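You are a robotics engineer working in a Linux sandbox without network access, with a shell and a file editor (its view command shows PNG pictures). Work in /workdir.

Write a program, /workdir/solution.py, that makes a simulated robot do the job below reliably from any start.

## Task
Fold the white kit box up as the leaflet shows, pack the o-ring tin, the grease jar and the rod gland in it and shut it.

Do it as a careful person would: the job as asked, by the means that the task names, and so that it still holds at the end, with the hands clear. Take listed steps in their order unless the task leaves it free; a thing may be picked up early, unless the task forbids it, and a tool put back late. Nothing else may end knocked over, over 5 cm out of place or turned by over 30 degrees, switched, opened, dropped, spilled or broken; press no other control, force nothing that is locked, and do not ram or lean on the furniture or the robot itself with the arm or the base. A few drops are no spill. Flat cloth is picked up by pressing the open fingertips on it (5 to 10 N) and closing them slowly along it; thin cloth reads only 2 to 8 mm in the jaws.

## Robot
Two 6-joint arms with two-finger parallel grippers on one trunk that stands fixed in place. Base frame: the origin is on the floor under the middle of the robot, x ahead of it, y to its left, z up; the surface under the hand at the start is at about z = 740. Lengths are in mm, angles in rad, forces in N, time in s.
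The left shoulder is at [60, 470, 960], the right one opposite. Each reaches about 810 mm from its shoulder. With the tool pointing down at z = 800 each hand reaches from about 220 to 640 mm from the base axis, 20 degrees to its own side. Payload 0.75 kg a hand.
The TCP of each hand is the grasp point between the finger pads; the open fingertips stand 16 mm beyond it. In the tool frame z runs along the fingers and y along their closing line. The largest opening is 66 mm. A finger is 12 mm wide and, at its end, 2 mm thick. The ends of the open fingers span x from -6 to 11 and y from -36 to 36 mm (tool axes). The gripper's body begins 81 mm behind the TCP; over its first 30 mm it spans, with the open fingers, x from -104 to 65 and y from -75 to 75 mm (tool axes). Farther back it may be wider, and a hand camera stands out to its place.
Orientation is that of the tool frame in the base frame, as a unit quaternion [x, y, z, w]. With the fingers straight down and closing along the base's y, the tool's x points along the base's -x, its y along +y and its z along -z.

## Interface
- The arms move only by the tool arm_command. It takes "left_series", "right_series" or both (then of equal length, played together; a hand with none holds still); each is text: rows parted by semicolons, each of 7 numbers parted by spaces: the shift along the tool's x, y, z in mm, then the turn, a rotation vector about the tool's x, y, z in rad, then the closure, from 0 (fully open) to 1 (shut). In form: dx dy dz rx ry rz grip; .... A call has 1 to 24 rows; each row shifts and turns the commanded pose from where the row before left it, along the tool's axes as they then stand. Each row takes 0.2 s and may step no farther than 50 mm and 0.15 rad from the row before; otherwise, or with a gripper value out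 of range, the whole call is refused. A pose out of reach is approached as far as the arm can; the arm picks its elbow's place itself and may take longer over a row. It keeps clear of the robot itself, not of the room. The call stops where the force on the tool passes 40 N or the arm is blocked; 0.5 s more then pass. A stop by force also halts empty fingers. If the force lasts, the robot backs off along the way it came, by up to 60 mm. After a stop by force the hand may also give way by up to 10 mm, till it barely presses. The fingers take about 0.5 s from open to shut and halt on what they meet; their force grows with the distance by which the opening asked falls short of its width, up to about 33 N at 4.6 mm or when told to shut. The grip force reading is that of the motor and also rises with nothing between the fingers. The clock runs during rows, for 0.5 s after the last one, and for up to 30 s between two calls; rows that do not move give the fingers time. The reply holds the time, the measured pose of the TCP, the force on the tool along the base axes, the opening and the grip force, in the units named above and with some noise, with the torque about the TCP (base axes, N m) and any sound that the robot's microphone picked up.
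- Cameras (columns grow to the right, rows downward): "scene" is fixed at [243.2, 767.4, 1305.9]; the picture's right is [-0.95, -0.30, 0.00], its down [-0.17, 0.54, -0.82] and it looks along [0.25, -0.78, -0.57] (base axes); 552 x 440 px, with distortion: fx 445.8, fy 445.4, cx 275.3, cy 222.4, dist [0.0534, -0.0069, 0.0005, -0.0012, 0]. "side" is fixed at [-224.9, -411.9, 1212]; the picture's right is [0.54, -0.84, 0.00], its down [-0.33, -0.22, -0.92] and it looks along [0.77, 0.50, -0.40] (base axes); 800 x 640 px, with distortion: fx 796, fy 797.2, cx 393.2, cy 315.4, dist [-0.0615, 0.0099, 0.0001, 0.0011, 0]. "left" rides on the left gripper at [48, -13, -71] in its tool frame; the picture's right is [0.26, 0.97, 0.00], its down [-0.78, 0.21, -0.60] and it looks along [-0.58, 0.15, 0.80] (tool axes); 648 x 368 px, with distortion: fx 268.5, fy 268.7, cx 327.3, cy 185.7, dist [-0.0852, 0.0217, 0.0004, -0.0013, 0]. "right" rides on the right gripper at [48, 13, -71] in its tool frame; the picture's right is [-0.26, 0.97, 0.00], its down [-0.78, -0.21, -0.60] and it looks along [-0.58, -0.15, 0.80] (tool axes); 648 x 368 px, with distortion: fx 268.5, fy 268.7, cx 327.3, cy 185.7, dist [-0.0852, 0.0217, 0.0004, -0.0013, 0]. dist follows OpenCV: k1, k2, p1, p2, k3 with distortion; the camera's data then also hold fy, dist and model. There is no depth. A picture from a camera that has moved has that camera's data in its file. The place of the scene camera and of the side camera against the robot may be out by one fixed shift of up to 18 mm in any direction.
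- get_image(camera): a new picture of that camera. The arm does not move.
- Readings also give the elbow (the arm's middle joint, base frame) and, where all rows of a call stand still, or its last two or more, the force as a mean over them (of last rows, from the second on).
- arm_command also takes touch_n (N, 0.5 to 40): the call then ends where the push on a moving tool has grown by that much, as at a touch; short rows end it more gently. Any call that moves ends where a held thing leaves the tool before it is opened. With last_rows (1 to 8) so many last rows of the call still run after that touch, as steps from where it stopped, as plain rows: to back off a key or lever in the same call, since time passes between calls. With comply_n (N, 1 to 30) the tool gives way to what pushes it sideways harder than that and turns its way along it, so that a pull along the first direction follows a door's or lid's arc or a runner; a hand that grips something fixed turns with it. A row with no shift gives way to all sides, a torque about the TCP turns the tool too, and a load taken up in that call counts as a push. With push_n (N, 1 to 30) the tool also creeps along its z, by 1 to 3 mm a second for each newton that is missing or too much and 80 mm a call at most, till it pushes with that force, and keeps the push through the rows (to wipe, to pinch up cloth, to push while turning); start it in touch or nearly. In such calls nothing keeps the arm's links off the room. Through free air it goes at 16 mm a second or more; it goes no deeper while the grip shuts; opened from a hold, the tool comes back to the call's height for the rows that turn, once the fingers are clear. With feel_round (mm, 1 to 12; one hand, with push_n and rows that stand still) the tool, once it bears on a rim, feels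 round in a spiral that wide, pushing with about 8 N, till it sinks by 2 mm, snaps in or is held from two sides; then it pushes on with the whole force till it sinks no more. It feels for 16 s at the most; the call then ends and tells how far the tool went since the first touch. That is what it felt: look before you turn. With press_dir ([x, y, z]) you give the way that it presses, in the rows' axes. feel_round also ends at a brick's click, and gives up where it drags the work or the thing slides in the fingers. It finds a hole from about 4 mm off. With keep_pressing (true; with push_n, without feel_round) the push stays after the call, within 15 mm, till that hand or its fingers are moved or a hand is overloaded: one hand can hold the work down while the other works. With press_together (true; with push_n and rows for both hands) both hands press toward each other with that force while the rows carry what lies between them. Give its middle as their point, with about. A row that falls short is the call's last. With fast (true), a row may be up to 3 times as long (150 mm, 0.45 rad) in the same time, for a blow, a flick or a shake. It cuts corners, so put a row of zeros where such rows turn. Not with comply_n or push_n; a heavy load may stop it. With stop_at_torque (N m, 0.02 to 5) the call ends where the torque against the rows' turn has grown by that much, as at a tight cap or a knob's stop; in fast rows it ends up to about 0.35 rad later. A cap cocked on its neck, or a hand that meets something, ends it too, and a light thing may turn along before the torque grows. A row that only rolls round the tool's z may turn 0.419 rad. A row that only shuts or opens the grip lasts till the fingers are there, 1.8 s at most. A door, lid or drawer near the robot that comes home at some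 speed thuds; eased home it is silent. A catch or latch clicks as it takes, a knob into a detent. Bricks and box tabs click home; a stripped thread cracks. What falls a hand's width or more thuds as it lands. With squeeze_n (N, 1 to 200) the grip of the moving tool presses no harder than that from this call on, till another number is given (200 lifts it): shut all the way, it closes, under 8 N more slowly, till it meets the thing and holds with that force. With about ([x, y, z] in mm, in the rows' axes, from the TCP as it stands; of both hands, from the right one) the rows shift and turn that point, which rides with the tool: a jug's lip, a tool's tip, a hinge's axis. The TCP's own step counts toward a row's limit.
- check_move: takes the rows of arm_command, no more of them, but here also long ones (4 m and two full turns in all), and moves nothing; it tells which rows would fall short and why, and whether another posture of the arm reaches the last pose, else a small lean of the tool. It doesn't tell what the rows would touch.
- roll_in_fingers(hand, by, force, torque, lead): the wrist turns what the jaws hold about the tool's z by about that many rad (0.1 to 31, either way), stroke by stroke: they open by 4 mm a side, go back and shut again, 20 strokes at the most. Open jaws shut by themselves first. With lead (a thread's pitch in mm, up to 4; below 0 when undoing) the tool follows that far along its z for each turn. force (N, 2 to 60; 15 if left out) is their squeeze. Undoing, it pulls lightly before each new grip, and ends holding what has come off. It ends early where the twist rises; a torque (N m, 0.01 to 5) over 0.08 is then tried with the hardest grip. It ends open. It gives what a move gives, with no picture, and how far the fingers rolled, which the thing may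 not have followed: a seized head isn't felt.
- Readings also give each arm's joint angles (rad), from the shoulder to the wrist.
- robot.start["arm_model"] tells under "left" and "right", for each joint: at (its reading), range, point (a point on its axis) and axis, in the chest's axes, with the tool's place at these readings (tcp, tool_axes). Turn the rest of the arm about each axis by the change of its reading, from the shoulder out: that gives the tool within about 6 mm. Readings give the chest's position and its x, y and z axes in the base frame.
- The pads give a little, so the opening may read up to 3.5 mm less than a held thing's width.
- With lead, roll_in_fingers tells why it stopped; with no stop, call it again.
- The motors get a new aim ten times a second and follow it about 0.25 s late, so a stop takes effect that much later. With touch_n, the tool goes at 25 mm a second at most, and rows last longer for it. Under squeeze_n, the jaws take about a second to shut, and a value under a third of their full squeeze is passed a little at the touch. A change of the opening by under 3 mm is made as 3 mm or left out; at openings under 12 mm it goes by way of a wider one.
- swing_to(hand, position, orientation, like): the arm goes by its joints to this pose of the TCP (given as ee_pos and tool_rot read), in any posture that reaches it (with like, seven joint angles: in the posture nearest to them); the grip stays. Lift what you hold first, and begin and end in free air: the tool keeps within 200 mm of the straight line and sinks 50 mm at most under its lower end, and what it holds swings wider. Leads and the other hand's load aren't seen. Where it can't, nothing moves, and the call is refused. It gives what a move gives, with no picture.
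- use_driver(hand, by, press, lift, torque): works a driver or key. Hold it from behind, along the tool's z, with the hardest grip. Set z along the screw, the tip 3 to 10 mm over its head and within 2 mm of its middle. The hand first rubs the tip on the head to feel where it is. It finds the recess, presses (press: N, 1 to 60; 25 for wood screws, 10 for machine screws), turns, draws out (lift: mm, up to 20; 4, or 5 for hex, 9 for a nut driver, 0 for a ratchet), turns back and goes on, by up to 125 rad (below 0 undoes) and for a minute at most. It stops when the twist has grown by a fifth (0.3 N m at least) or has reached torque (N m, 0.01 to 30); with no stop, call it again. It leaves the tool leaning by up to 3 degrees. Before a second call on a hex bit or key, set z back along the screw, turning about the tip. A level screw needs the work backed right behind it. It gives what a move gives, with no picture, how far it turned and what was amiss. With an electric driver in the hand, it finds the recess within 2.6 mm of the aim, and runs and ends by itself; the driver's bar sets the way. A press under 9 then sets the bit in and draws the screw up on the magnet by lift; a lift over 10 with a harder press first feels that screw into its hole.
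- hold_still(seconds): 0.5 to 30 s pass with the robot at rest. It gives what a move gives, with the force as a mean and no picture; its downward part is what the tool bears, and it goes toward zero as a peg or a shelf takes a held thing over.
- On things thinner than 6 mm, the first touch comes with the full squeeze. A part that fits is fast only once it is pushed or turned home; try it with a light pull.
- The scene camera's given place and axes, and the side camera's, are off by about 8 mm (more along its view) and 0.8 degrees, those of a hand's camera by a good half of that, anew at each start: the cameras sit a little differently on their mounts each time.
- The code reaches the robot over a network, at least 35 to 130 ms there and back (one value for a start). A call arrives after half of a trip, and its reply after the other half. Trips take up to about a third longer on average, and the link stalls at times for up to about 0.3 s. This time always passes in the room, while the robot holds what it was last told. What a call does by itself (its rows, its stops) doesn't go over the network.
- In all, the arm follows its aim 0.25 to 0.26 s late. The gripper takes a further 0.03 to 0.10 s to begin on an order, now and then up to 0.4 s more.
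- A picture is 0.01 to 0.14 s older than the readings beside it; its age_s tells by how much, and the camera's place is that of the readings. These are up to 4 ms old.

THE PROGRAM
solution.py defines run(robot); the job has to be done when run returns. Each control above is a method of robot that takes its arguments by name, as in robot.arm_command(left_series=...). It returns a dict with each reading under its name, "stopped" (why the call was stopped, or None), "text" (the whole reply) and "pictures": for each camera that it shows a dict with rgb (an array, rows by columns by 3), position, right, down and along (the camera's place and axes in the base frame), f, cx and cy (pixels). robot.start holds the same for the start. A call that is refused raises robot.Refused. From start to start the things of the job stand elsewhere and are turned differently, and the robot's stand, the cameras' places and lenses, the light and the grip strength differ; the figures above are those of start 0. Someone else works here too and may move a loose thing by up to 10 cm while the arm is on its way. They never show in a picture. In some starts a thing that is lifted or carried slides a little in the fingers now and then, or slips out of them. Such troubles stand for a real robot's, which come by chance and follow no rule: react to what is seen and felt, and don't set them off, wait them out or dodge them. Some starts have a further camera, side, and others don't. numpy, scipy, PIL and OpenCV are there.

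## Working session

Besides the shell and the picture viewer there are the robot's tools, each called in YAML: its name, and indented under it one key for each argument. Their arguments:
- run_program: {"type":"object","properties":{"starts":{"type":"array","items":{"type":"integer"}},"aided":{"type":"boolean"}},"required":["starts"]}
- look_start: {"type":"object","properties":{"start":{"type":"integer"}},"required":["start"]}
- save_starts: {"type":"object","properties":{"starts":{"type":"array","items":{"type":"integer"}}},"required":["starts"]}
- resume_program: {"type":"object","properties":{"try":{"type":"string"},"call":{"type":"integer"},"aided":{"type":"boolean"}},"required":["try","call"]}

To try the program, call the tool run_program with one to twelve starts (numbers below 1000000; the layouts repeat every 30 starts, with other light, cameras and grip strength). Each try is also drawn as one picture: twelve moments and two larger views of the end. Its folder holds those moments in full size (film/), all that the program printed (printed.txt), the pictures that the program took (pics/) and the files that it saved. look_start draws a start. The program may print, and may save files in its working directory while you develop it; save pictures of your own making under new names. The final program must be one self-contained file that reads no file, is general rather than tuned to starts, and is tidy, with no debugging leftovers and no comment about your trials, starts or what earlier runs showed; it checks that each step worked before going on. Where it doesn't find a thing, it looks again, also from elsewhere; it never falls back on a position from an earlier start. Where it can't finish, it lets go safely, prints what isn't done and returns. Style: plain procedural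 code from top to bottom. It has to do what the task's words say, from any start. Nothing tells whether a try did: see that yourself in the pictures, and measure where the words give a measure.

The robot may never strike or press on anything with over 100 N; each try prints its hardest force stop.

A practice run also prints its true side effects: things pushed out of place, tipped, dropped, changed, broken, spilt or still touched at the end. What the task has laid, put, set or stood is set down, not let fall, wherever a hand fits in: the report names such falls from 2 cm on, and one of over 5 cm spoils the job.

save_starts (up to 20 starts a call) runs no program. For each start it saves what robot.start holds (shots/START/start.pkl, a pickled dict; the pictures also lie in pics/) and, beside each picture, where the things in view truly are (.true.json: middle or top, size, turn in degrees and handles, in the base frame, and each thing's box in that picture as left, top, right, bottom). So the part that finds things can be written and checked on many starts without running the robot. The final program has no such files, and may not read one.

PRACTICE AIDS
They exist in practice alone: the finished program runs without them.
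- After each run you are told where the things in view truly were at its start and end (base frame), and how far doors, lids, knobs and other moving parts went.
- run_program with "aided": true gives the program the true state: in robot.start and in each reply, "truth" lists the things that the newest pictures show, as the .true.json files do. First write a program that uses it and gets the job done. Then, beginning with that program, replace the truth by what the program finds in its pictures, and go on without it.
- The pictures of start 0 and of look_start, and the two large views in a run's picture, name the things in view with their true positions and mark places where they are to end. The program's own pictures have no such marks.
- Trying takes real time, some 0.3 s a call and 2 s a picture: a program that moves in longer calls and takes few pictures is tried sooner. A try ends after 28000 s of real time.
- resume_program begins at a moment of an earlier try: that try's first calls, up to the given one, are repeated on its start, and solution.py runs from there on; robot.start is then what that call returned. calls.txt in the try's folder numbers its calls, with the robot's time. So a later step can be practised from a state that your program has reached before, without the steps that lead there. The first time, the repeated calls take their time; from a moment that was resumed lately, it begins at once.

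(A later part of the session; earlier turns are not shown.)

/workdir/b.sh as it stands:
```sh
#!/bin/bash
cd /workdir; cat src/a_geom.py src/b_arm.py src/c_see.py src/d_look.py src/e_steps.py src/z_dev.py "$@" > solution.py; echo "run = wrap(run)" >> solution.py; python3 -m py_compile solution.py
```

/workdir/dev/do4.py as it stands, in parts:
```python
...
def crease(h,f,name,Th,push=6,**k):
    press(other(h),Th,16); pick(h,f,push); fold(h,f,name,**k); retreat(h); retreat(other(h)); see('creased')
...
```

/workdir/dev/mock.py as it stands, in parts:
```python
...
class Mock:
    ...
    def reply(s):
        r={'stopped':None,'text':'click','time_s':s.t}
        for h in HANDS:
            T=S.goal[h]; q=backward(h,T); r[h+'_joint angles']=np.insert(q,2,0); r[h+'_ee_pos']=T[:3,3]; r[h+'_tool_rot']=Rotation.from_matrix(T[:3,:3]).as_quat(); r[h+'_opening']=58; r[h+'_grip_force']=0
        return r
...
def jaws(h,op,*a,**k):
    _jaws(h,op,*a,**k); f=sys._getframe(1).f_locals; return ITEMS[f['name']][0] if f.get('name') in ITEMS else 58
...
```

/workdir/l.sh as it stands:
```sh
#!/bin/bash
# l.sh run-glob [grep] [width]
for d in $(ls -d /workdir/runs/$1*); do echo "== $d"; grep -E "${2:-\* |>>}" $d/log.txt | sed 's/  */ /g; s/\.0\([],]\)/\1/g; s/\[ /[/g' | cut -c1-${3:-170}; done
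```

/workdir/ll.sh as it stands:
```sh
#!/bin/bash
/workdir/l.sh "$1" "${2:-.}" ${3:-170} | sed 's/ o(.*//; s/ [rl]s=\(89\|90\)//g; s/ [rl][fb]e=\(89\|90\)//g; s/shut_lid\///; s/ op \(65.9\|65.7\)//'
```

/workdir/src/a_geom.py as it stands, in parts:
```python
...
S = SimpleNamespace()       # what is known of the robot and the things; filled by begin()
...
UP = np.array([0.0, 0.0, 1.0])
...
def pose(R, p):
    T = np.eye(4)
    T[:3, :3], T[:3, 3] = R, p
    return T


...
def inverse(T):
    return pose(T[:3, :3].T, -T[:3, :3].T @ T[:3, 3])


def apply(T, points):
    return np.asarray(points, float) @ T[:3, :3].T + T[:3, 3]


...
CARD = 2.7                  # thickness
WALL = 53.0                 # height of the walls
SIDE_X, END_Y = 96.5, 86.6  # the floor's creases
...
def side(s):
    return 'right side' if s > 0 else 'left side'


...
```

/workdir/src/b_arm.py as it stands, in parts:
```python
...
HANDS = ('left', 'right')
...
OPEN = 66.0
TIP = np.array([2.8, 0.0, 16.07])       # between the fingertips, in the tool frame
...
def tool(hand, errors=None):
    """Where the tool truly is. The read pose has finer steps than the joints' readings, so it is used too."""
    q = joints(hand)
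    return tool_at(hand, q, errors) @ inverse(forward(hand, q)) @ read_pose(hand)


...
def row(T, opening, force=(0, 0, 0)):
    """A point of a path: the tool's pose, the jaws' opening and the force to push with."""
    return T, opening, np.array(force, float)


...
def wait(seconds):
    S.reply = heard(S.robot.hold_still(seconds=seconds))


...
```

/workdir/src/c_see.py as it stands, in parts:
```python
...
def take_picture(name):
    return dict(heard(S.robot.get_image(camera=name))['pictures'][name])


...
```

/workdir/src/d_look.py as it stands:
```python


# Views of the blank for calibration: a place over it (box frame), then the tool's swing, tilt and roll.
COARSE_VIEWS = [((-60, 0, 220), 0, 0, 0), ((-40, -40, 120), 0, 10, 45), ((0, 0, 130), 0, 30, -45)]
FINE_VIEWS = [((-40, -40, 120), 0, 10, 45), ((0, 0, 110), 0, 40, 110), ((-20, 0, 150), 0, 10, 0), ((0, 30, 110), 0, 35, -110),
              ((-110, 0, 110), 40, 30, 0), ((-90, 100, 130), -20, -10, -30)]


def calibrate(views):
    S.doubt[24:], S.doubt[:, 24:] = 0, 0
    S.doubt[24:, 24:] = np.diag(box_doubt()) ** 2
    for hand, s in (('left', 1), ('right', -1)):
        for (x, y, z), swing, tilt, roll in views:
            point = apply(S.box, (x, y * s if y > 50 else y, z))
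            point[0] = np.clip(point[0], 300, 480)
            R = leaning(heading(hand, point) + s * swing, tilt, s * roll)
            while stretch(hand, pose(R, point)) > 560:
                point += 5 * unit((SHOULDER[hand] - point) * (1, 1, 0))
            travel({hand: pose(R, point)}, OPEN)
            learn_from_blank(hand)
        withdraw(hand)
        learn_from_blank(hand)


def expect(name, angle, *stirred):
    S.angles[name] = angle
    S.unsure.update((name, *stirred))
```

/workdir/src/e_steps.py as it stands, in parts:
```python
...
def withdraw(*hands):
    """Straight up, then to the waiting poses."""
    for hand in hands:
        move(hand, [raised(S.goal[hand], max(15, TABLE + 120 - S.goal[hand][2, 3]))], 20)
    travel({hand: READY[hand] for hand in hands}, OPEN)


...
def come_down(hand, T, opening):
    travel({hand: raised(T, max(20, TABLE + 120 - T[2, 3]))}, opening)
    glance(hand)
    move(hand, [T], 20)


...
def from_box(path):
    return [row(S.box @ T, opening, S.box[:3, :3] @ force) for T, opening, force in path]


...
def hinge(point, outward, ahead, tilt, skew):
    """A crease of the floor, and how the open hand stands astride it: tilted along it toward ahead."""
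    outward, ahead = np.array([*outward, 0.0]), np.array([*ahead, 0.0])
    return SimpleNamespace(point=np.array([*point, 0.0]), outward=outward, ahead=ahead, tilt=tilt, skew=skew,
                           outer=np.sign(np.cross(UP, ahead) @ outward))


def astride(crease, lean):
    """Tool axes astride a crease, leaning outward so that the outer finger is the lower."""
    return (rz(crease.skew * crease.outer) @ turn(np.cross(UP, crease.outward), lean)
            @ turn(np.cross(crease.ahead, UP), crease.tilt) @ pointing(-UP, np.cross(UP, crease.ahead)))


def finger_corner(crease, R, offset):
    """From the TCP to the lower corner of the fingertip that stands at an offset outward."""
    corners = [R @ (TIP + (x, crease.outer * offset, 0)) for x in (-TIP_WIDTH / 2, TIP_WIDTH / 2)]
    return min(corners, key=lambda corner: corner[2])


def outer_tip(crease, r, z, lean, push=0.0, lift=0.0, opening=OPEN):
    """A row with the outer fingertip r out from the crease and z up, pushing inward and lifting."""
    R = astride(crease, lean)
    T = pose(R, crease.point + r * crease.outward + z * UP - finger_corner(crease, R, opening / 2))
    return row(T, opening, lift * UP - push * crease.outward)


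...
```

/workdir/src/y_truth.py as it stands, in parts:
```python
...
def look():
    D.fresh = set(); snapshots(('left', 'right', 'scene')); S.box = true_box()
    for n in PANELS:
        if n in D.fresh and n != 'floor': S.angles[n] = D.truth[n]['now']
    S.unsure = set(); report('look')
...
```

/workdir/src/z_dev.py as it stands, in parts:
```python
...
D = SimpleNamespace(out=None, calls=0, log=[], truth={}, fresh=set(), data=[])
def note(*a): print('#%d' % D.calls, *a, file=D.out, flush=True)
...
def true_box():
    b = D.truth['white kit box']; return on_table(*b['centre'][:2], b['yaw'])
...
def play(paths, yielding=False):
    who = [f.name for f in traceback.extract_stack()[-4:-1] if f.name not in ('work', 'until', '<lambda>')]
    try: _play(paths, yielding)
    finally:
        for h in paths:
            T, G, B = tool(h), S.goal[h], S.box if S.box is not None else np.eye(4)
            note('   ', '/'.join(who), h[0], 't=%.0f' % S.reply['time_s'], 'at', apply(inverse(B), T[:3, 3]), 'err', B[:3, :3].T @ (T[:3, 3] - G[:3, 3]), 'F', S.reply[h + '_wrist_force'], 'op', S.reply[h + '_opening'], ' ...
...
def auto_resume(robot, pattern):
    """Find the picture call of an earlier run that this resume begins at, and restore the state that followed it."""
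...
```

```bash
cd /workdir && cat > src/x.py <<'EOF'

def lever_test(s, press, sq, lean0, push, top):
    creases = {hand: hinge((s * SIDE_X, e * 74), (s, 0), (0, -e), 23 - e, 4) for hand, e in zip(HANDS, (1, -1))}
    def both(keys, yielding=False):
        play({hand: from_box([key(creases[hand], S.opening[hand]) for key in keys]) for hand in HANDS}, yielding)
    def closing_in(r, z, lean, push=0.0, down=0.0):
        return lambda crease, opening: outer_tip(crease, r, z, lean, push, -down, 57)
    def levering(angle, z, down, push=push):
        def key(crease, opening):
            R = astride(crease, lean0 - angle)
            return row(pose(R, crease.point + (-7 * s, 0, CARD + z) - finger_corner(crease, R, -28.5)), opening, -down * UP - push * crease.outward)
        return key
    def st(tag, pics=True):
        out = ''
        if pics: take_picture('left')
        B = true_box() if pics else S.box
        for h in HANDS:
            T = inverse(B) @ tool(h); w = S.reply[h + '_opening']
            P = np.array([min([apply(T, TIP + (x, u * w / 2, 0)) for x in (-4.9, 4.9)], key=lambda p: p[2]) for u in (1, -1)]); P = P[np.argsort(P[:, 0] * s)]
            out += ' [%.1f %.1f|%.1f %.1f] w%.1f g%.0f F%.0f' % (P[0, 0] * s - SIDE_X, P[0, 2], P[1, 0] * s - SIDE_X, P[1, 2], w, S.reply[h + '_grip_force'], np.linalg.norm(S.reply[h + '_wrist_force']))
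        note('* st', tag, out, D.truth[side(s)]['now'] if pics else '')
    note('* test', press, sq, lean0, push)
    for hand in HANDS:
        come_down(hand, S.box @ outer_tip(creases[hand], WALL + 6, 12, 6.5, opening=57)[0], 57)
    both([closing_in(WALL + 6, z, 6.5, 0, down) for z, down in ((7, 0), (3, 0), (0, 1), (0, 2))]
         + [closing_in(WALL + r, 0, 6.5, 2, 2) for r in (3, 0, -2, -3, -3)]
         + [closing_in(WALL - 3, 0, lean, 2, down) for lean, down in ((4.5, 2), (lean0, 4), (lean0, 8), (lean0, press), (lean0, press))])
    for hand in HANDS:
        jaws(hand, 34, 1, squeeze_n=sq)
    st('pinch')
    both([levering(angle, 0, press) for angle in (1, 3)], True); st(3)
    both([levering(angle, 0, press) for angle in np.linspace(6, 13, 3)], True); st(13)
    if top > 13:
        both([levering(angle, 0, press) for angle in np.linspace(16, top, 6)], True); st(top); wait(2); st('held')
    S.opening.update({hand: S.reply[hand + '_opening'] + 1 for hand in HANDS})
    both([levering(top, z, down, 0) for z, down in ((0, 6), (0, 0), (5, 0), (12, 0))], True)
    for hand in HANDS:
        jaws(hand, OPEN, 1, squeeze_n=200)
    withdraw(*HANDS); look()
def run(robot):
    auto_resume(robot, '069_start*')
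    for a in ((13, 7, 2.5, 0), (18, 11, 2.5, 0), (18, 8, 2.5, 0), (18, 8, 2.5, 3), (13, 5, 2.5, 3), (13, 11, 2.5, 5)):
        lever_test(-1, *a, 13)
EOF
./b.sh src/y_truth.py src/x.py
```

```text
(no output)
```

resume_program:
  try: "069_start8"
  call: 112
  aided: true

```text
start 8: the program crashed; ended at 365 s after 107 calls; force stops 1, the hardest at 40 N; side effects: kit box is still touched; picture: runs/071_start8/film.png
truly, at the start (base frame, mm): white kit box middle [415.0, 178.0, 741.0], turned -48.0 degrees; o-ring tin middle [472.0, -109.0, 751.0], turned 42.0 degrees; white kit box inside top [416.0, 179.0, 743.0], turned -48.0 degrees; grease jar middle [559.0, -280.0, 752.0], turned 83.0 degrees; rod gland middle [349.0, -245.0, 751.0], turned 161.0 degrees; white kit box front wall middle [331.0, 102.0, 741.0], turned to -0.0 degrees (shut 90.0, open 0.0); white kit box wall top middle [309.0, 82.0, 741.0], turned to -0.0 degrees (shut 90.0, open 0.0); white kit box inner wall middle [287.0, 62.0, 741.0], turned to -0.0 degrees (shut 90.0, open 0.0); white kit box right front ear middle [414.0, 11.0, 741.0], turned to -0.0 degrees (shut 90.0, open 0.0); white kit box left front ear middle [249.0, 194.0, 741.0], turned to -0.0 degrees (shut 90.0, open 0.0); white kit box right side middle [498.0, 87.0, 741.0], turned to 0.0 degrees (shut 90.0, open 0.0); white kit box left side middle [332.0, 269.0, 741.0], turned to 0.0 degrees (shut 90.0, open 0.0); white kit box back wall middle [499.0, 254.0, 741.0], turned to -0.0 degrees (shut 90.0, open 0.0); white kit box right back ear middle [581.0, 162.0, 741.0], turned to 0.0 degrees (shut 90.0, open 0.0); white kit box left back ear middle [416.0, 345.0, 741.0], turned to 0.0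 degrees (shut 90.0, open 0.0); white kit box lid middle [579.0, 327.0, 741.0], turned to 0.0 degrees (shut 90.0, open 0.0)
truly, at the end (base frame, mm): white kit box middle [444.0, 48.0, 741.0], turned 0.0 degrees; o-ring tin middle [455.0, -262.0, 751.0], turned 29.0 degrees; white kit box inside top [444.0, 50.0, 743.0], turned 0.0 degrees; grease jar middle [559.0, -280.0, 752.0], turned 83.0 degrees; rod gland middle [349.0, -245.0, 751.0], turned 161.0 degrees; white kit box left front ear middle [321.0, -65.0, 742.0], turned to 0.7 degrees (shut 90.0, open 0.0); white kit box left back ear middle [321.0, 160.0, 742.0], turned to 0.2 degrees (shut 90.0, open 0.0); white kit box left side middle [321.0, 48.0, 742.0], turned to 0.9 degrees (shut 90.0, open 0.0); white kit box front wall middle [444.0, -65.0, 742.0], turned to 0.4 degrees (shut 90.0, open 0.0); white kit box back wall middle [444.0, 161.0, 742.0], turned to 0.1 degrees (shut 90.0, open 0.0); white kit box wall top middle [445.0, -95.0, 742.0], turned to -0.1 degrees (shut 90.0, open 0.0); white kit box left lid wing middle [331.0, 272.0, 742.0], turned to 0.2 degrees (shut 90.0, open 0.0); white kit box inner wall middle [445.0, -125.0, 742.0], turned to 0.1 degrees (shut 90.0, open 0.0); white kit box lid middle [444.0, 269.0, 742.0], turned to -0.2 degrees (shut 90.0, open 0.0); white kit box right back ear middle [567.0, 161.0, 742.0], turned to 0.1 degrees (shut 90.0, open 0.0); white kit box right front ear middle [567.0, -65.0, 742.0], turned to 0.0 degrees (shut 90.0, open 0.0)
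truly, parts that move: white kit box front wall turns from 90 (shut) to 0 (open) degrees: -0 at the start, -0 to 0.4 on the way, 0.4 at the end; white kit box wall top turns from 90 (shut) to 0 (open) degrees: -0 at the start, -0.1 to -0 on the way, -0.1 at the end; white kit box inner wall turns from 90 (shut) to 0 (open) degrees: -0 at the start, -0 to 0.1 on the way, 0.1 at the end; white kit box right front ear turns from 90 (shut) to 0 (open) degrees: -0 at the start, -0 to -0 on the way, 0 at the end; white kit box left front ear turns from 90 (shut) to 0 (open) degrees: -0 at the start, -0 to 0.7 on the way, 0.7 at the end; white kit box right side turns from 90 (shut) to 0 (open) degrees: 0 at the start, 0 to 0.2 on the way, 0.2 at the end; white kit box left side turns from 90 (shut) to 0 (open) degrees: 0 at the start, 0 to 11.8 on the way, 0.9 at the end; white kit box back wall turns from 90 (shut) to 0 (open) degrees: -0 at the start, -0 to 0.2 on the way, 0.1 at the end
Traceback (most recent call last):
  File "solution.py", line 1467, in run
    try: main(Spy(robot))
         ~~~~^^^^^^^^^^^^
  File "solution.py", line 1565, in run
    lever_test(-1, *a, 13)
    ~~~~~~~~~~^^^^^^^^^^^^
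  File "solution.py", line 1558, in lever_test
    both([levering(top, z, down, 0) for z, down in ((0, 6), (0, 0), (5, 0), (12, 0))], True)
    ~~~~^^^^^^^^^^^^^^^^^^^^^^^^^^^^^^^^^^^^^^^^^^^^^^^^^^^^^^^^^^^^^^^^^^^^^^^^^^^^^^^^^^^^
  File "solution.py", line 1527, in both
    play({hand: from_box([key(creases[hand], S.opening[hand]) for key in keys]) for hand in HANDS}, yielding)
    ~~~~^^^^^^^^^^^^^^^^^^^^^^^^^^^^^^^^^^^^^^^^^^^^^^^^^^^^^^^^^^^^^^^^^^^^^^^^^^^^^^^^^^^^^^^^^^^^^^^^^^^^^
  File "solution.py", line 1446, in play
    try: _play(paths, yielding)
         ~~~~~^^^^^^^^^^^^^^^^^
  File "solution.py", line 332, in play
    if not send({hand: rows[i:i + 24] for hand, rows in series.items()}, yielding):
           ~~~~^^^^^^^^^^^^^^^^^^^^^^^^^^^^^^^^^^^^^^^^^^^^^^^^^^^^^^^^^^^^^^^^^^^
  File "solution.py", line 295, in send
    raise Failed(reason)
<run_path>.Failed: stopped in row 1 (right hand): the force on the tool passed its limit at 40 N (the readings are from after the stop); the commanded pose is now the measured one
```

```bash
cd /workdir && ./ll.sh 071 "\* |>>" 200
```

```text
== /workdir/runs/071_start8
#0 * from 069_start8 112 0.6089584784914583
#112 * test 13 7 2.5 0
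#122 * st pinch [-0.1 2.5|52.3 0.3] w52.6 g6 F18 [-0.1 2.1|52.3 0] w52.6 g5 F16 0.1
#124 * st 3 [3.4 2.4|52.9 2.6] w49.7 g6 F15 [3.7 2.4|52.8 2.7] w49.3 g9 F19 0.1
#126 * st 13 [2.5 2.9|39.1 9.4] w37.4 g2 F13 [4.7 3.1|38.3 9.1] w34.2 g1 F14 0.0
#135 * truth look [436, 45, 741] -2.0 0
#135 * test 18 11 2.5 0
#145 * st pinch [-2.3 2.5|52.1 0.3] w54.7 g9 F22 [-1.0 2.3|53.6 0.2] w54.7 g10 F25 0.1
#147 * st 3 [1.7 2.3|52.5 2.5] w51.1 g9 F23 [3.8 2.5|54.1 2.5] w50.4 g9 F24 0.2
#149 * st 13 [2.8 2.8|36.7 8.8] w34.6 g2 F16 [2.6 3.0|36.6 8.9] w34.6 g2 F19 0.1
#158 * truth look [435, 47, 741] -1.0 0
#158 * test 18 8 2.5 0
#168 * st pinch [-2.8 2.6|52.5 0.4] w55.4 g5 F23 [-3.2 2.2|52.1 0.2] w55.4 g6 F23 0.1
#170 * st 3 [0.8 2.5|52.8 2.7] w52.2 g6 F22 [1.6 2.4|52.2 2.6] w50.8 g8 F24 0.9
#172 * st 13 [3.6 2.8|38.2 9.2] w35.3 g0 F19 [2.4 2.9|37.4 9.1] w35.6 g2 F21 0.1
#181 * truth look [436, 47, 741] -1.0 0
#181 * test 18 8 2.5 3
#191 * st pinch [-2.1 2.2|53.1 0.2] w55.4 g6 F26 [-3.8 2.4|52.2 0.3] w56.2 g8 F23 0.1
#193 * st 3 [-0.7 2.5|53.1 2.4] w54.0 g6 F22 [-1.5 2.4|52.3 2] w54.0 g6 F23 1.6
#195 * st 13 [-0.6 2.6|52.0 11.6] w53.6 g5 F24 [-1.7 2.8|51.0 11.4] w53.6 g5 F24 11.5
#204 * truth look [440, 47, 741] -1.0 0
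#204 * test 13 5 2.5 3
#214 * st pinch [-2.1 2.3|52.8 0.2] w55.1 g7 F21 [-2.2 2.5|53.1 0.4] w55.4 g6 F18 0.1
#216 * st 3 [-0.4 2.6|52.9 2.8] w53.6 g2 F21 [0.7 2.5|52.8 2.6] w52.2 g11 F20 2.1
#218 * st 13 [-1.0 2.7|51.2 11.7] w53.3 g5 F22 [1.0 2.9|51.5 12] w51.5 g6 F23 11.8
#219 >> ['stopped in row 1 (right hand): the force on the tool passed its limit at 40 N (the readings are from after the stop); the commanded pose is now the measured one']
#219 * crash Traceback (most recent call last):
#219 * end sim 365 real 97 Sun Dec 27 11:22:48 2026
```

```bash
cd /workdir && ls src dev && wc -l src/*.py && cat src/a_geom.py src/b_arm.py
```

```text
dev:
aud.py
aud2.py
aud3.py
aud4.py
aud5.py
core.py
crop.py
ctl.py
dd.py
do.py
do2.py
do3.py
do4.py
do5.py
do6.py
e1.py
e10.py
e11.py
e12.py
e13.py
e14.py
e15.py
e16.py
e17.py
e18.py
e19.py
e2.py
e20.py
e21.py
e22.py
e23.py
e24.py
e25.py
e26.py
e27.py
e28.py
e29.py
e3.py
e4.py
e5.py
e6.py
e7.py
e8.py
e9.py
fing.py
fing2.py
fit0.py
fr.py
fr2.py
fr3.py
fr4.py
hull.py
kin.py
kin2.py
lay.py
lib.py
lv.py
mock.py
model.py
mont.py
o3.py
ops.py
opt.py
opt2.py
q.py
q2.py
rv.py
st.py
stiff.py
stiff2.py
t2.py
t3.py
t4.py
view.py
vis.py
x1.py
x2.py
x2h.py
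x3.py

src:
a_geom.py
b_arm.py
c_see.py
d_look.py
e_steps.py
x.py
y_truth.py
z_dev.py
  170 src/a_geom.py
  207 src/b_arm.py
  200 src/c_see.py
   27 src/d_look.py
  802 src/e_steps.py
   43 src/x.py
   25 src/y_truth.py
   91 src/z_dev.py
 1565 total
"""Fold the white kit box, pack the o-ring tin, the grease jar and the rod gland in it, and shut it.

Lengths are in mm, angles in degrees (joints in rad), forces in N; a pose is a 4x4 matrix.
The box frame lies on the table under the middle of the box's floor, with y toward the lid.
"""
from types import SimpleNamespace

import cv2
import numpy as np
from scipy.ndimage import map_coordinates
from scipy.spatial.transform import Rotation

S = SimpleNamespace()       # what is known of the robot and the things; filled by begin()


class Failed(Exception):
    """A move was cut short or a step did not work; the step can be tried again."""


class GiveUp(Exception):
    """A step cannot be finished."""


# ---------------------------------------------------------------- geometry

TABLE = 740.0
UP = np.array([0.0, 0.0, 1.0])
DOWN = np.diag([-1.0, 1.0, -1.0])       # the tool pointing down, closing along y


def turn(axis, angle):
    return Rotation.from_rotvec(np.asarray(axis, float) * np.radians(angle)).as_matrix()


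def rx(angle):
    return turn((1, 0, 0), angle)


def ry(angle):
    return turn((0, 1, 0), angle)


def rz(angle):
    return turn((0, 0, 1), angle)


def unit(v):
    return np.asarray(v, float) / np.linalg.norm(v)


def polar(angle):
    return np.array([np.cos(np.radians(angle)), np.sin(np.radians(angle))])


def pose(R, p):
    T = np.eye(4)
    T[:3, :3], T[:3, 3] = R, p
    return T


def shift(x=0.0, y=0.0, z=0.0):
    return pose(np.eye(3), (x, y, z))


def about(point, R):
    return pose(R, np.asarray(point, float) - R @ point)


def inverse(T):
    return pose(T[:3, :3].T, -T[:3, :3].T @ T[:3, 3])


def apply(T, points):
    return np.asarray(points, float) @ T[:3, :3].T + T[:3, 3]


def nudge(x):
    """The small pose change given by a rotation vector (rad) and a shift."""
    return pose(Rotation.from_rotvec(x[:3]).as_matrix(), x[3:6])


def between(A, B):
    """The nudge that takes pose A to pose B."""
    D = inverse(A) @ B
    return np.r_[Rotation.from_matrix(D[:3, :3]).as_rotvec(), D[:3, 3]]


def on_table(x, y, yaw):
    return pose(rz(yaw), (x, y, TABLE))


def pointing(z, y):
    """Tool axes with the fingers along z, closing along y as nearly as can be."""
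    z = unit(z)
    y = unit(y - z * np.dot(y, z))
    return np.column_stack([np.cross(y, z), y, z])


def leaning(heading, tilt=0.0, roll=0.0):
    """Tool axes with the fingers tilted from straight down toward a heading."""
    return rz(heading) @ ry(-tilt) @ rz(roll) @ DOWN


def line(A, B, step, turn_step=0.11):
    """Poses from A (left out) to B, at most a step apart."""
    spin, way = between(A, B)[:3], B[:3, 3] - A[:3, 3]
    n = int(max(1, np.ceil(np.linalg.norm(way) / step), np.ceil(np.linalg.norm(spin) / turn_step)))
    return [pose(A[:3, :3] @ Rotation.from_rotvec(spin * u).as_matrix(), A[:3, 3] + way * u)
            for u in np.arange(1, n + 1) / n]


# ---------------------------------------------------------------- the box and what goes in it

CARD = 2.7                  # thickness
WALL = 53.0                 # height of the walls
SIDE_X, END_Y = 96.5, 86.6  # the floor's creases
WALL_Y = -83.2              # middle of the rolled front wall

# name: diameter, height, place in the box
ITEMS = {'o-ring tin': (53, 23, (-50, -8)), 'grease jar': (41, 24, (3, 14)), 'rod gland': (45, 22, (52, -8))}


def side(s):
    return 'right side' if s > 0 else 'left side'


def ear(s, e):
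    return ('right' if s > 0 else 'left') + (' back ear' if e > 0 else ' front ear')


def wing(s):
    return 'right lid wing' if s > 0 else 'left lid wing'


def make_panels():
    """name: parent panel, a point on its crease, the way outward from it, its outline; all as laid flat."""
    def both(half):
        return np.r_[half, np.array(half)[::-1] * (-1, 1)]

    panels = {
        'floor': (None, (0, 0), (1, 0), both([(SIDE_X, -END_Y), (SIDE_X, END_Y)])),
        'front wall': ('floor', (0, -END_Y), (0, -1), both([(97.8, -139.5), (97.8, -END_Y)])),
        'wall top': ('front wall', (0, -139.5), (0, -1), both([(94.1, -146.4), (94.1, -139.5)])),
        'inner wall': ('wall top', (0, -146.4), (0, -1), both(
            [(35, -198.4), (38, -201.4), (68, -201.4), (71, -198.4), (91.4, -198.4), (94.1, -146.4)])),
        'back wall': ('floor', (0, END_Y), (0, 1), both([(SIDE_X, END_Y), (SIDE_X, 139.4)])),
        'lid': ('back wall', (0, 139.4), (0, 1), both([(91.5, 139.4), (91.5, 301)])),
        'lid flap': ('lid', (0, 301), (0, 1), both([(85.6, 301), (74.7, 344.8)]))}
    for s in (1, -1):
        outline = np.array([(SIDE_X, -83.3), (149.5, -83.3), (149.5, 83.3), (SIDE_X, 83.3)])
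        panels[side(s)] = ('floor', (SIDE_X * s, 0), (s, 0), outline * (s, 1))
        outline = np.array([(99.3, 83.3), (147.5, 83.3), (147.5, 123), (138, 143), (99.3, 143)])
        for e in (1, -1):
            panels[ear(s, e)] = (side(s), (123 * s, 83.3 * e), (0, e), outline * (s, e))
        outline = np.array([(91.5, 143), (104.7, 150.2), (115.6, 159.9), (123.6, 171), (130.9, 184.5),
                            (136, 195.7), (135.3, 276.7), (91.5, 293.9)])
        panels[wing(s)] = ('lid', (91.5 * s, 220), (s, 0), outline * (s, 1))
    return panels


PANELS = make_panels()


def panel_pose(name, angles):
    """What takes a panel from where it lies flat to where the creases' angles put it, in the box frame."""
    parent, point, outward, _ = PANELS[name]
    if parent is None:
        return np.eye(4)
    R = turn((outward[1], -outward[0], 0), angles.get(name, 0.0))
    return panel_pose(parent, angles) @ about((*point, CARD / 2), R)


# ---------------------------------------------------------------- the arms

HANDS = ('left', 'right')
SHOULDER = {'left': np.array([60.0, 470.0, 960.0]), 'right': np.array([60.0, -470.0, 960.0])}
UPPER_ARM, FOREARM, HAND, ELBOW_OFFSET = 305.9, 300.0, 199.8, 0.1958
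OPEN = 66.0
TIP = np.array([2.8, 0.0, 16.07])       # between the fingertips, in the tool frame
TIP_WIDTH = 9.8

# The joints are soft: how far each trails its aim through friction and gravity, and its stiffness (N mm/rad).
FRICTION = np.radians([0.13, 0.45, 0.5, 0.15, 0.22, 0.1])
LOAD_FRICTION = np.radians([0, 0.38, 0, 0, 0, 0])
SAG = np.radians([0, 0.57, 0.22, 0, 0.4, 0])
STIFFNESS = np.array([150, 200, 170, 60, 85, 40]) * 1e3


def other(hand):
    return 'left' if hand == 'right' else 'right'


def forward(hand, q):
    s = 1 if hand == 'right' else -1
    a = np.degrees(q + (0, ELBOW_OFFSET, -ELBOW_OFFSET, 0, 0, 0))
    upper = rz(s * a[0]) @ ry(a[1])
    fore = upper @ ry(a[2])
    R = fore @ rz(s * a[3]) @ ry(a[4]) @ rz(s * a[5])
    return pose(R, SHOULDER[hand] + UPPER_ARM * upper[:, 2] + FOREARM * fore[:, 2] + HAND * R[:, 2])


def stretch(hand, T):
    """How far the wrist is from the shoulder at a pose of the tool."""
    return np.linalg.norm(T[:3, 3] - HAND * T[:3, 2] - SHOULDER[hand])


def backward(hand, T):
    s = 1 if hand == 'right' else -1
    w = T[:3, 3] - HAND * T[:3, 2] - SHOULDER[hand]
    d = min(np.linalg.norm(w), UPPER_ARM + FOREARM - 0.1)
    swing = np.arctan2(w[1], w[0])
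    lift = np.arctan2(np.hypot(w[0], w[1]), w[2])
    lift -= np.arccos((UPPER_ARM ** 2 + d * d - FOREARM ** 2) / (2 * UPPER_ARM * d))
    bend = np.pi - np.arccos((UPPER_ARM ** 2 + FOREARM ** 2 - d * d) / (2 * UPPER_ARM * FOREARM))
    M = (rz(np.degrees(swing)) @ ry(np.degrees(lift + bend))).T @ T[:3, :3]
    return np.array([s * swing, lift - ELBOW_OFFSET, bend + ELBOW_OFFSET, s * np.arctan2(M[1, 2], M[0, 2]),
                     np.arccos(np.clip(M[2, 2], -1, 1)), s * np.arctan2(M[2, 1], -M[2, 0])])


def heading(hand, point):
    return np.degrees(np.arctan2(point[1] - SHOULDER[hand][1], point[0] - SHOULDER[hand][0]))


def joints(hand):
    return np.array(S.reply[hand + '_joint angles'])[[0, 1, 3, 4, 5, 6]]


def read_pose(hand):
    return pose(Rotation.from_quat(S.reply[hand + '_tool_rot']).as_matrix(), S.reply[hand + '_ee_pos'])


def arm_errors(hand, errors=None):
    """The calibration of an arm: where it truly stands, and the offsets of its joints."""
    e = (S.errors if errors is None else errors)[12 * HANDS.index(hand):]
    return shift(*SHOULDER[hand]) @ nudge(e[6:12]) @ shift(*-SHOULDER[hand]), e[:6]


def tool_at(hand, q, errors=None):
    stand, offsets = arm_errors(hand, errors)
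    return stand @ forward(hand, q + offsets)


def tool(hand, errors=None):
    """Where the tool truly is. The read pose has finer steps than the joints' readings, so it is used too."""
    q = joints(hand)
    return tool_at(hand, q, errors) @ inverse(forward(hand, q)) @ read_pose(hand)


def joints_for(hand, T):
    stand, offsets = arm_errors(hand)
    return backward(hand, inverse(stand) @ T) - offsets


def lead(hand, q, force=None):
    """How far the joints' aim must run ahead for them to rest at q while the fingertips push with a force."""
    slope = q[1] + q[2]
    wrist = np.sin(slope) * np.cos(q[4]) + np.cos(slope) * np.sin(q[4]) * np.cos(q[3])
    elbow = np.sin(slope) + 0.25 * wrist
    load = np.array([0, 1.4 * np.sin(q[1] + ELBOW_OFFSET) + elbow, elbow, 0, wrist, 0])
    ahead = (FRICTION + LOAD_FRICTION * abs(load)) * S.drift[hand] - SAG * load
    if force is not None and force.any():
        tip = apply(forward(hand, q), TIP)
        ahead += [(apply(forward(hand, q + d), TIP) - tip) @ force / 1e-5 for d in np.eye(6) * 1e-5] / STIFFNESS
    return ahead


def felt_command(hand):
    """The commanded pose that would explain where the free arm rests."""
    q = joints(hand)
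    return forward(hand, q + lead(hand, q)) @ inverse(forward(hand, q)) @ read_pose(hand)


def start_afresh(hand):
    """After a stop the arm holds still where it is, and earlier commands no longer count."""
    S.drift[hand] = np.zeros(6)
    S.command[hand], S.goal[hand], S.trust[hand] = felt_command(hand), tool(hand), 0


def heard(reply):
    S.clicks += reply['text'].count('click')
    return reply


def send(series, yielding=False, **options):
    """One arm_command. series: hand -> rows of (shift, turn, opening). With yielding, what the jaws hold may give way."""
    text = {hand + '_series': '; '.join(' '.join('%.5f' % v for v in (*r[:6], 1 - r[6] / OPEN)) for r in rows)
            for hand, rows in series.items()}
    S.reply = heard(S.robot.arm_command(**text, **options))
    if S.reply['stopped'] or 'out of reach' in S.reply['text']:
        for hand, rows in series.items():
            start_afresh(hand)
            S.opening[hand] = rows[0][6]
        reason = S.reply['stopped'] or 'a pose is out of reach'
        if not (yielding and 'held thing' in reason):
            raise Failed(reason)
        return False
    return True


def row(T, opening, force=(0, 0, 0)):
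    """A point of a path: the tool's pose, the jaws' opening and the force to push with."""
    return T, opening, np.array(force, float)


def steps_to(hand, start, path):
    """The commanded poses that bring the soft arm along a path of true poses."""
    before, commands = joints_for(hand, start), []
    for T, _, force in path:
        q = joints_for(hand, T)
        if stretch(hand, T) > 603 or abs(q[5]) > 3.05:
            raise Failed('a pose is out of reach')
        S.drift[hand] = np.clip(S.drift[hand] + (q - before) / np.radians(0.1), -1, 1)
        commands.append(forward(hand, q + lead(hand, q, force)))
        before = q
    return commands


def play(paths, yielding=False):
    """Move along paths (hand -> rows, base frame)."""
    count = max(len(path) for path in paths.values())
    paths = {hand: path + path[-1:] * (count - len(path)) for hand, path in paths.items()}
    commands = {hand: steps_to(hand, S.goal[hand], path) for hand, path in paths.items()}
    series = {hand: [] for hand in paths}
    for i in range(count):
        parts = max(len(line(S.command[hand], commands[hand][i], 49, 0.148)) for hand in paths)
        for hand, path in paths.items():
            step = between(S.command[hand], commands[hand][i]) / parts
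            series[hand] += [(*Rotation.from_rotvec(-j * step[:3]).apply(step[3:]), *step[:3], path[i][1])
                             for j in range(parts)]
            S.command[hand], S.goal[hand], S.opening[hand] = commands[hand][i], path[i][0], path[i][1]
    for i in range(0, len(series[hand]), 24):
        if not send({hand: rows[i:i + 24] for hand, rows in series.items()}, yielding):
            break


def jaws(hand, opening, rows=3, **options):
    """Work the jaws with the arm at rest; gives the opening that they reach."""
    send({hand: [(0, 0, 0, 0, 0, 0, opening)] * rows}, True, **options)
    S.opening[hand] = opening
    return S.reply[hand + '_opening']


def wait(seconds):
    S.reply = heard(S.robot.hold_still(seconds=seconds))


def move(hand, poses, step=15, settle=0):
    """Go in straight lines through poses."""
    path, last = [], S.goal[hand]
    for T in poses:
        path += [row(P, S.opening[hand]) for P in line(last, T, step)]
        last = T
    play({hand: path + path[-1:] * settle})


def travel(goals, opening=None):
    """Go through free air by the joints (goals: hand -> pose), and learn from where the arms come to rest."""
    paths = {}
    for hand, T in goals.items():
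        a, b = joints_for(hand, S.goal[hand]), joints_for(hand, T)
        n = int(max(1, np.ceil(max(abs(b - a) / (0.07, 0.07, 0.09, 0.11, 0.11, 0.12)))))
        width = S.opening[hand] if opening is None else opening
        paths[hand] = [row(tool_at(hand, a + (b - a) * min(1, i / n)), width) for i in range(1, n + 2)]
    play(paths)
    for hand in goals:
        if abs(S.drift[hand][1:3]).min() > 0.99:
            off = between(S.command[hand], felt_command(hand))
            S.trust[hand] = min(S.trust[hand] + 1, 4) if np.linalg.norm(off[3:]) < 10 else 1
            S.command[hand] = S.command[hand] @ nudge(off / S.trust[hand])


def raised(T, height):
    return shift(z=height) @ T


def backed(T, distance):
    return T @ shift(z=-distance)
```

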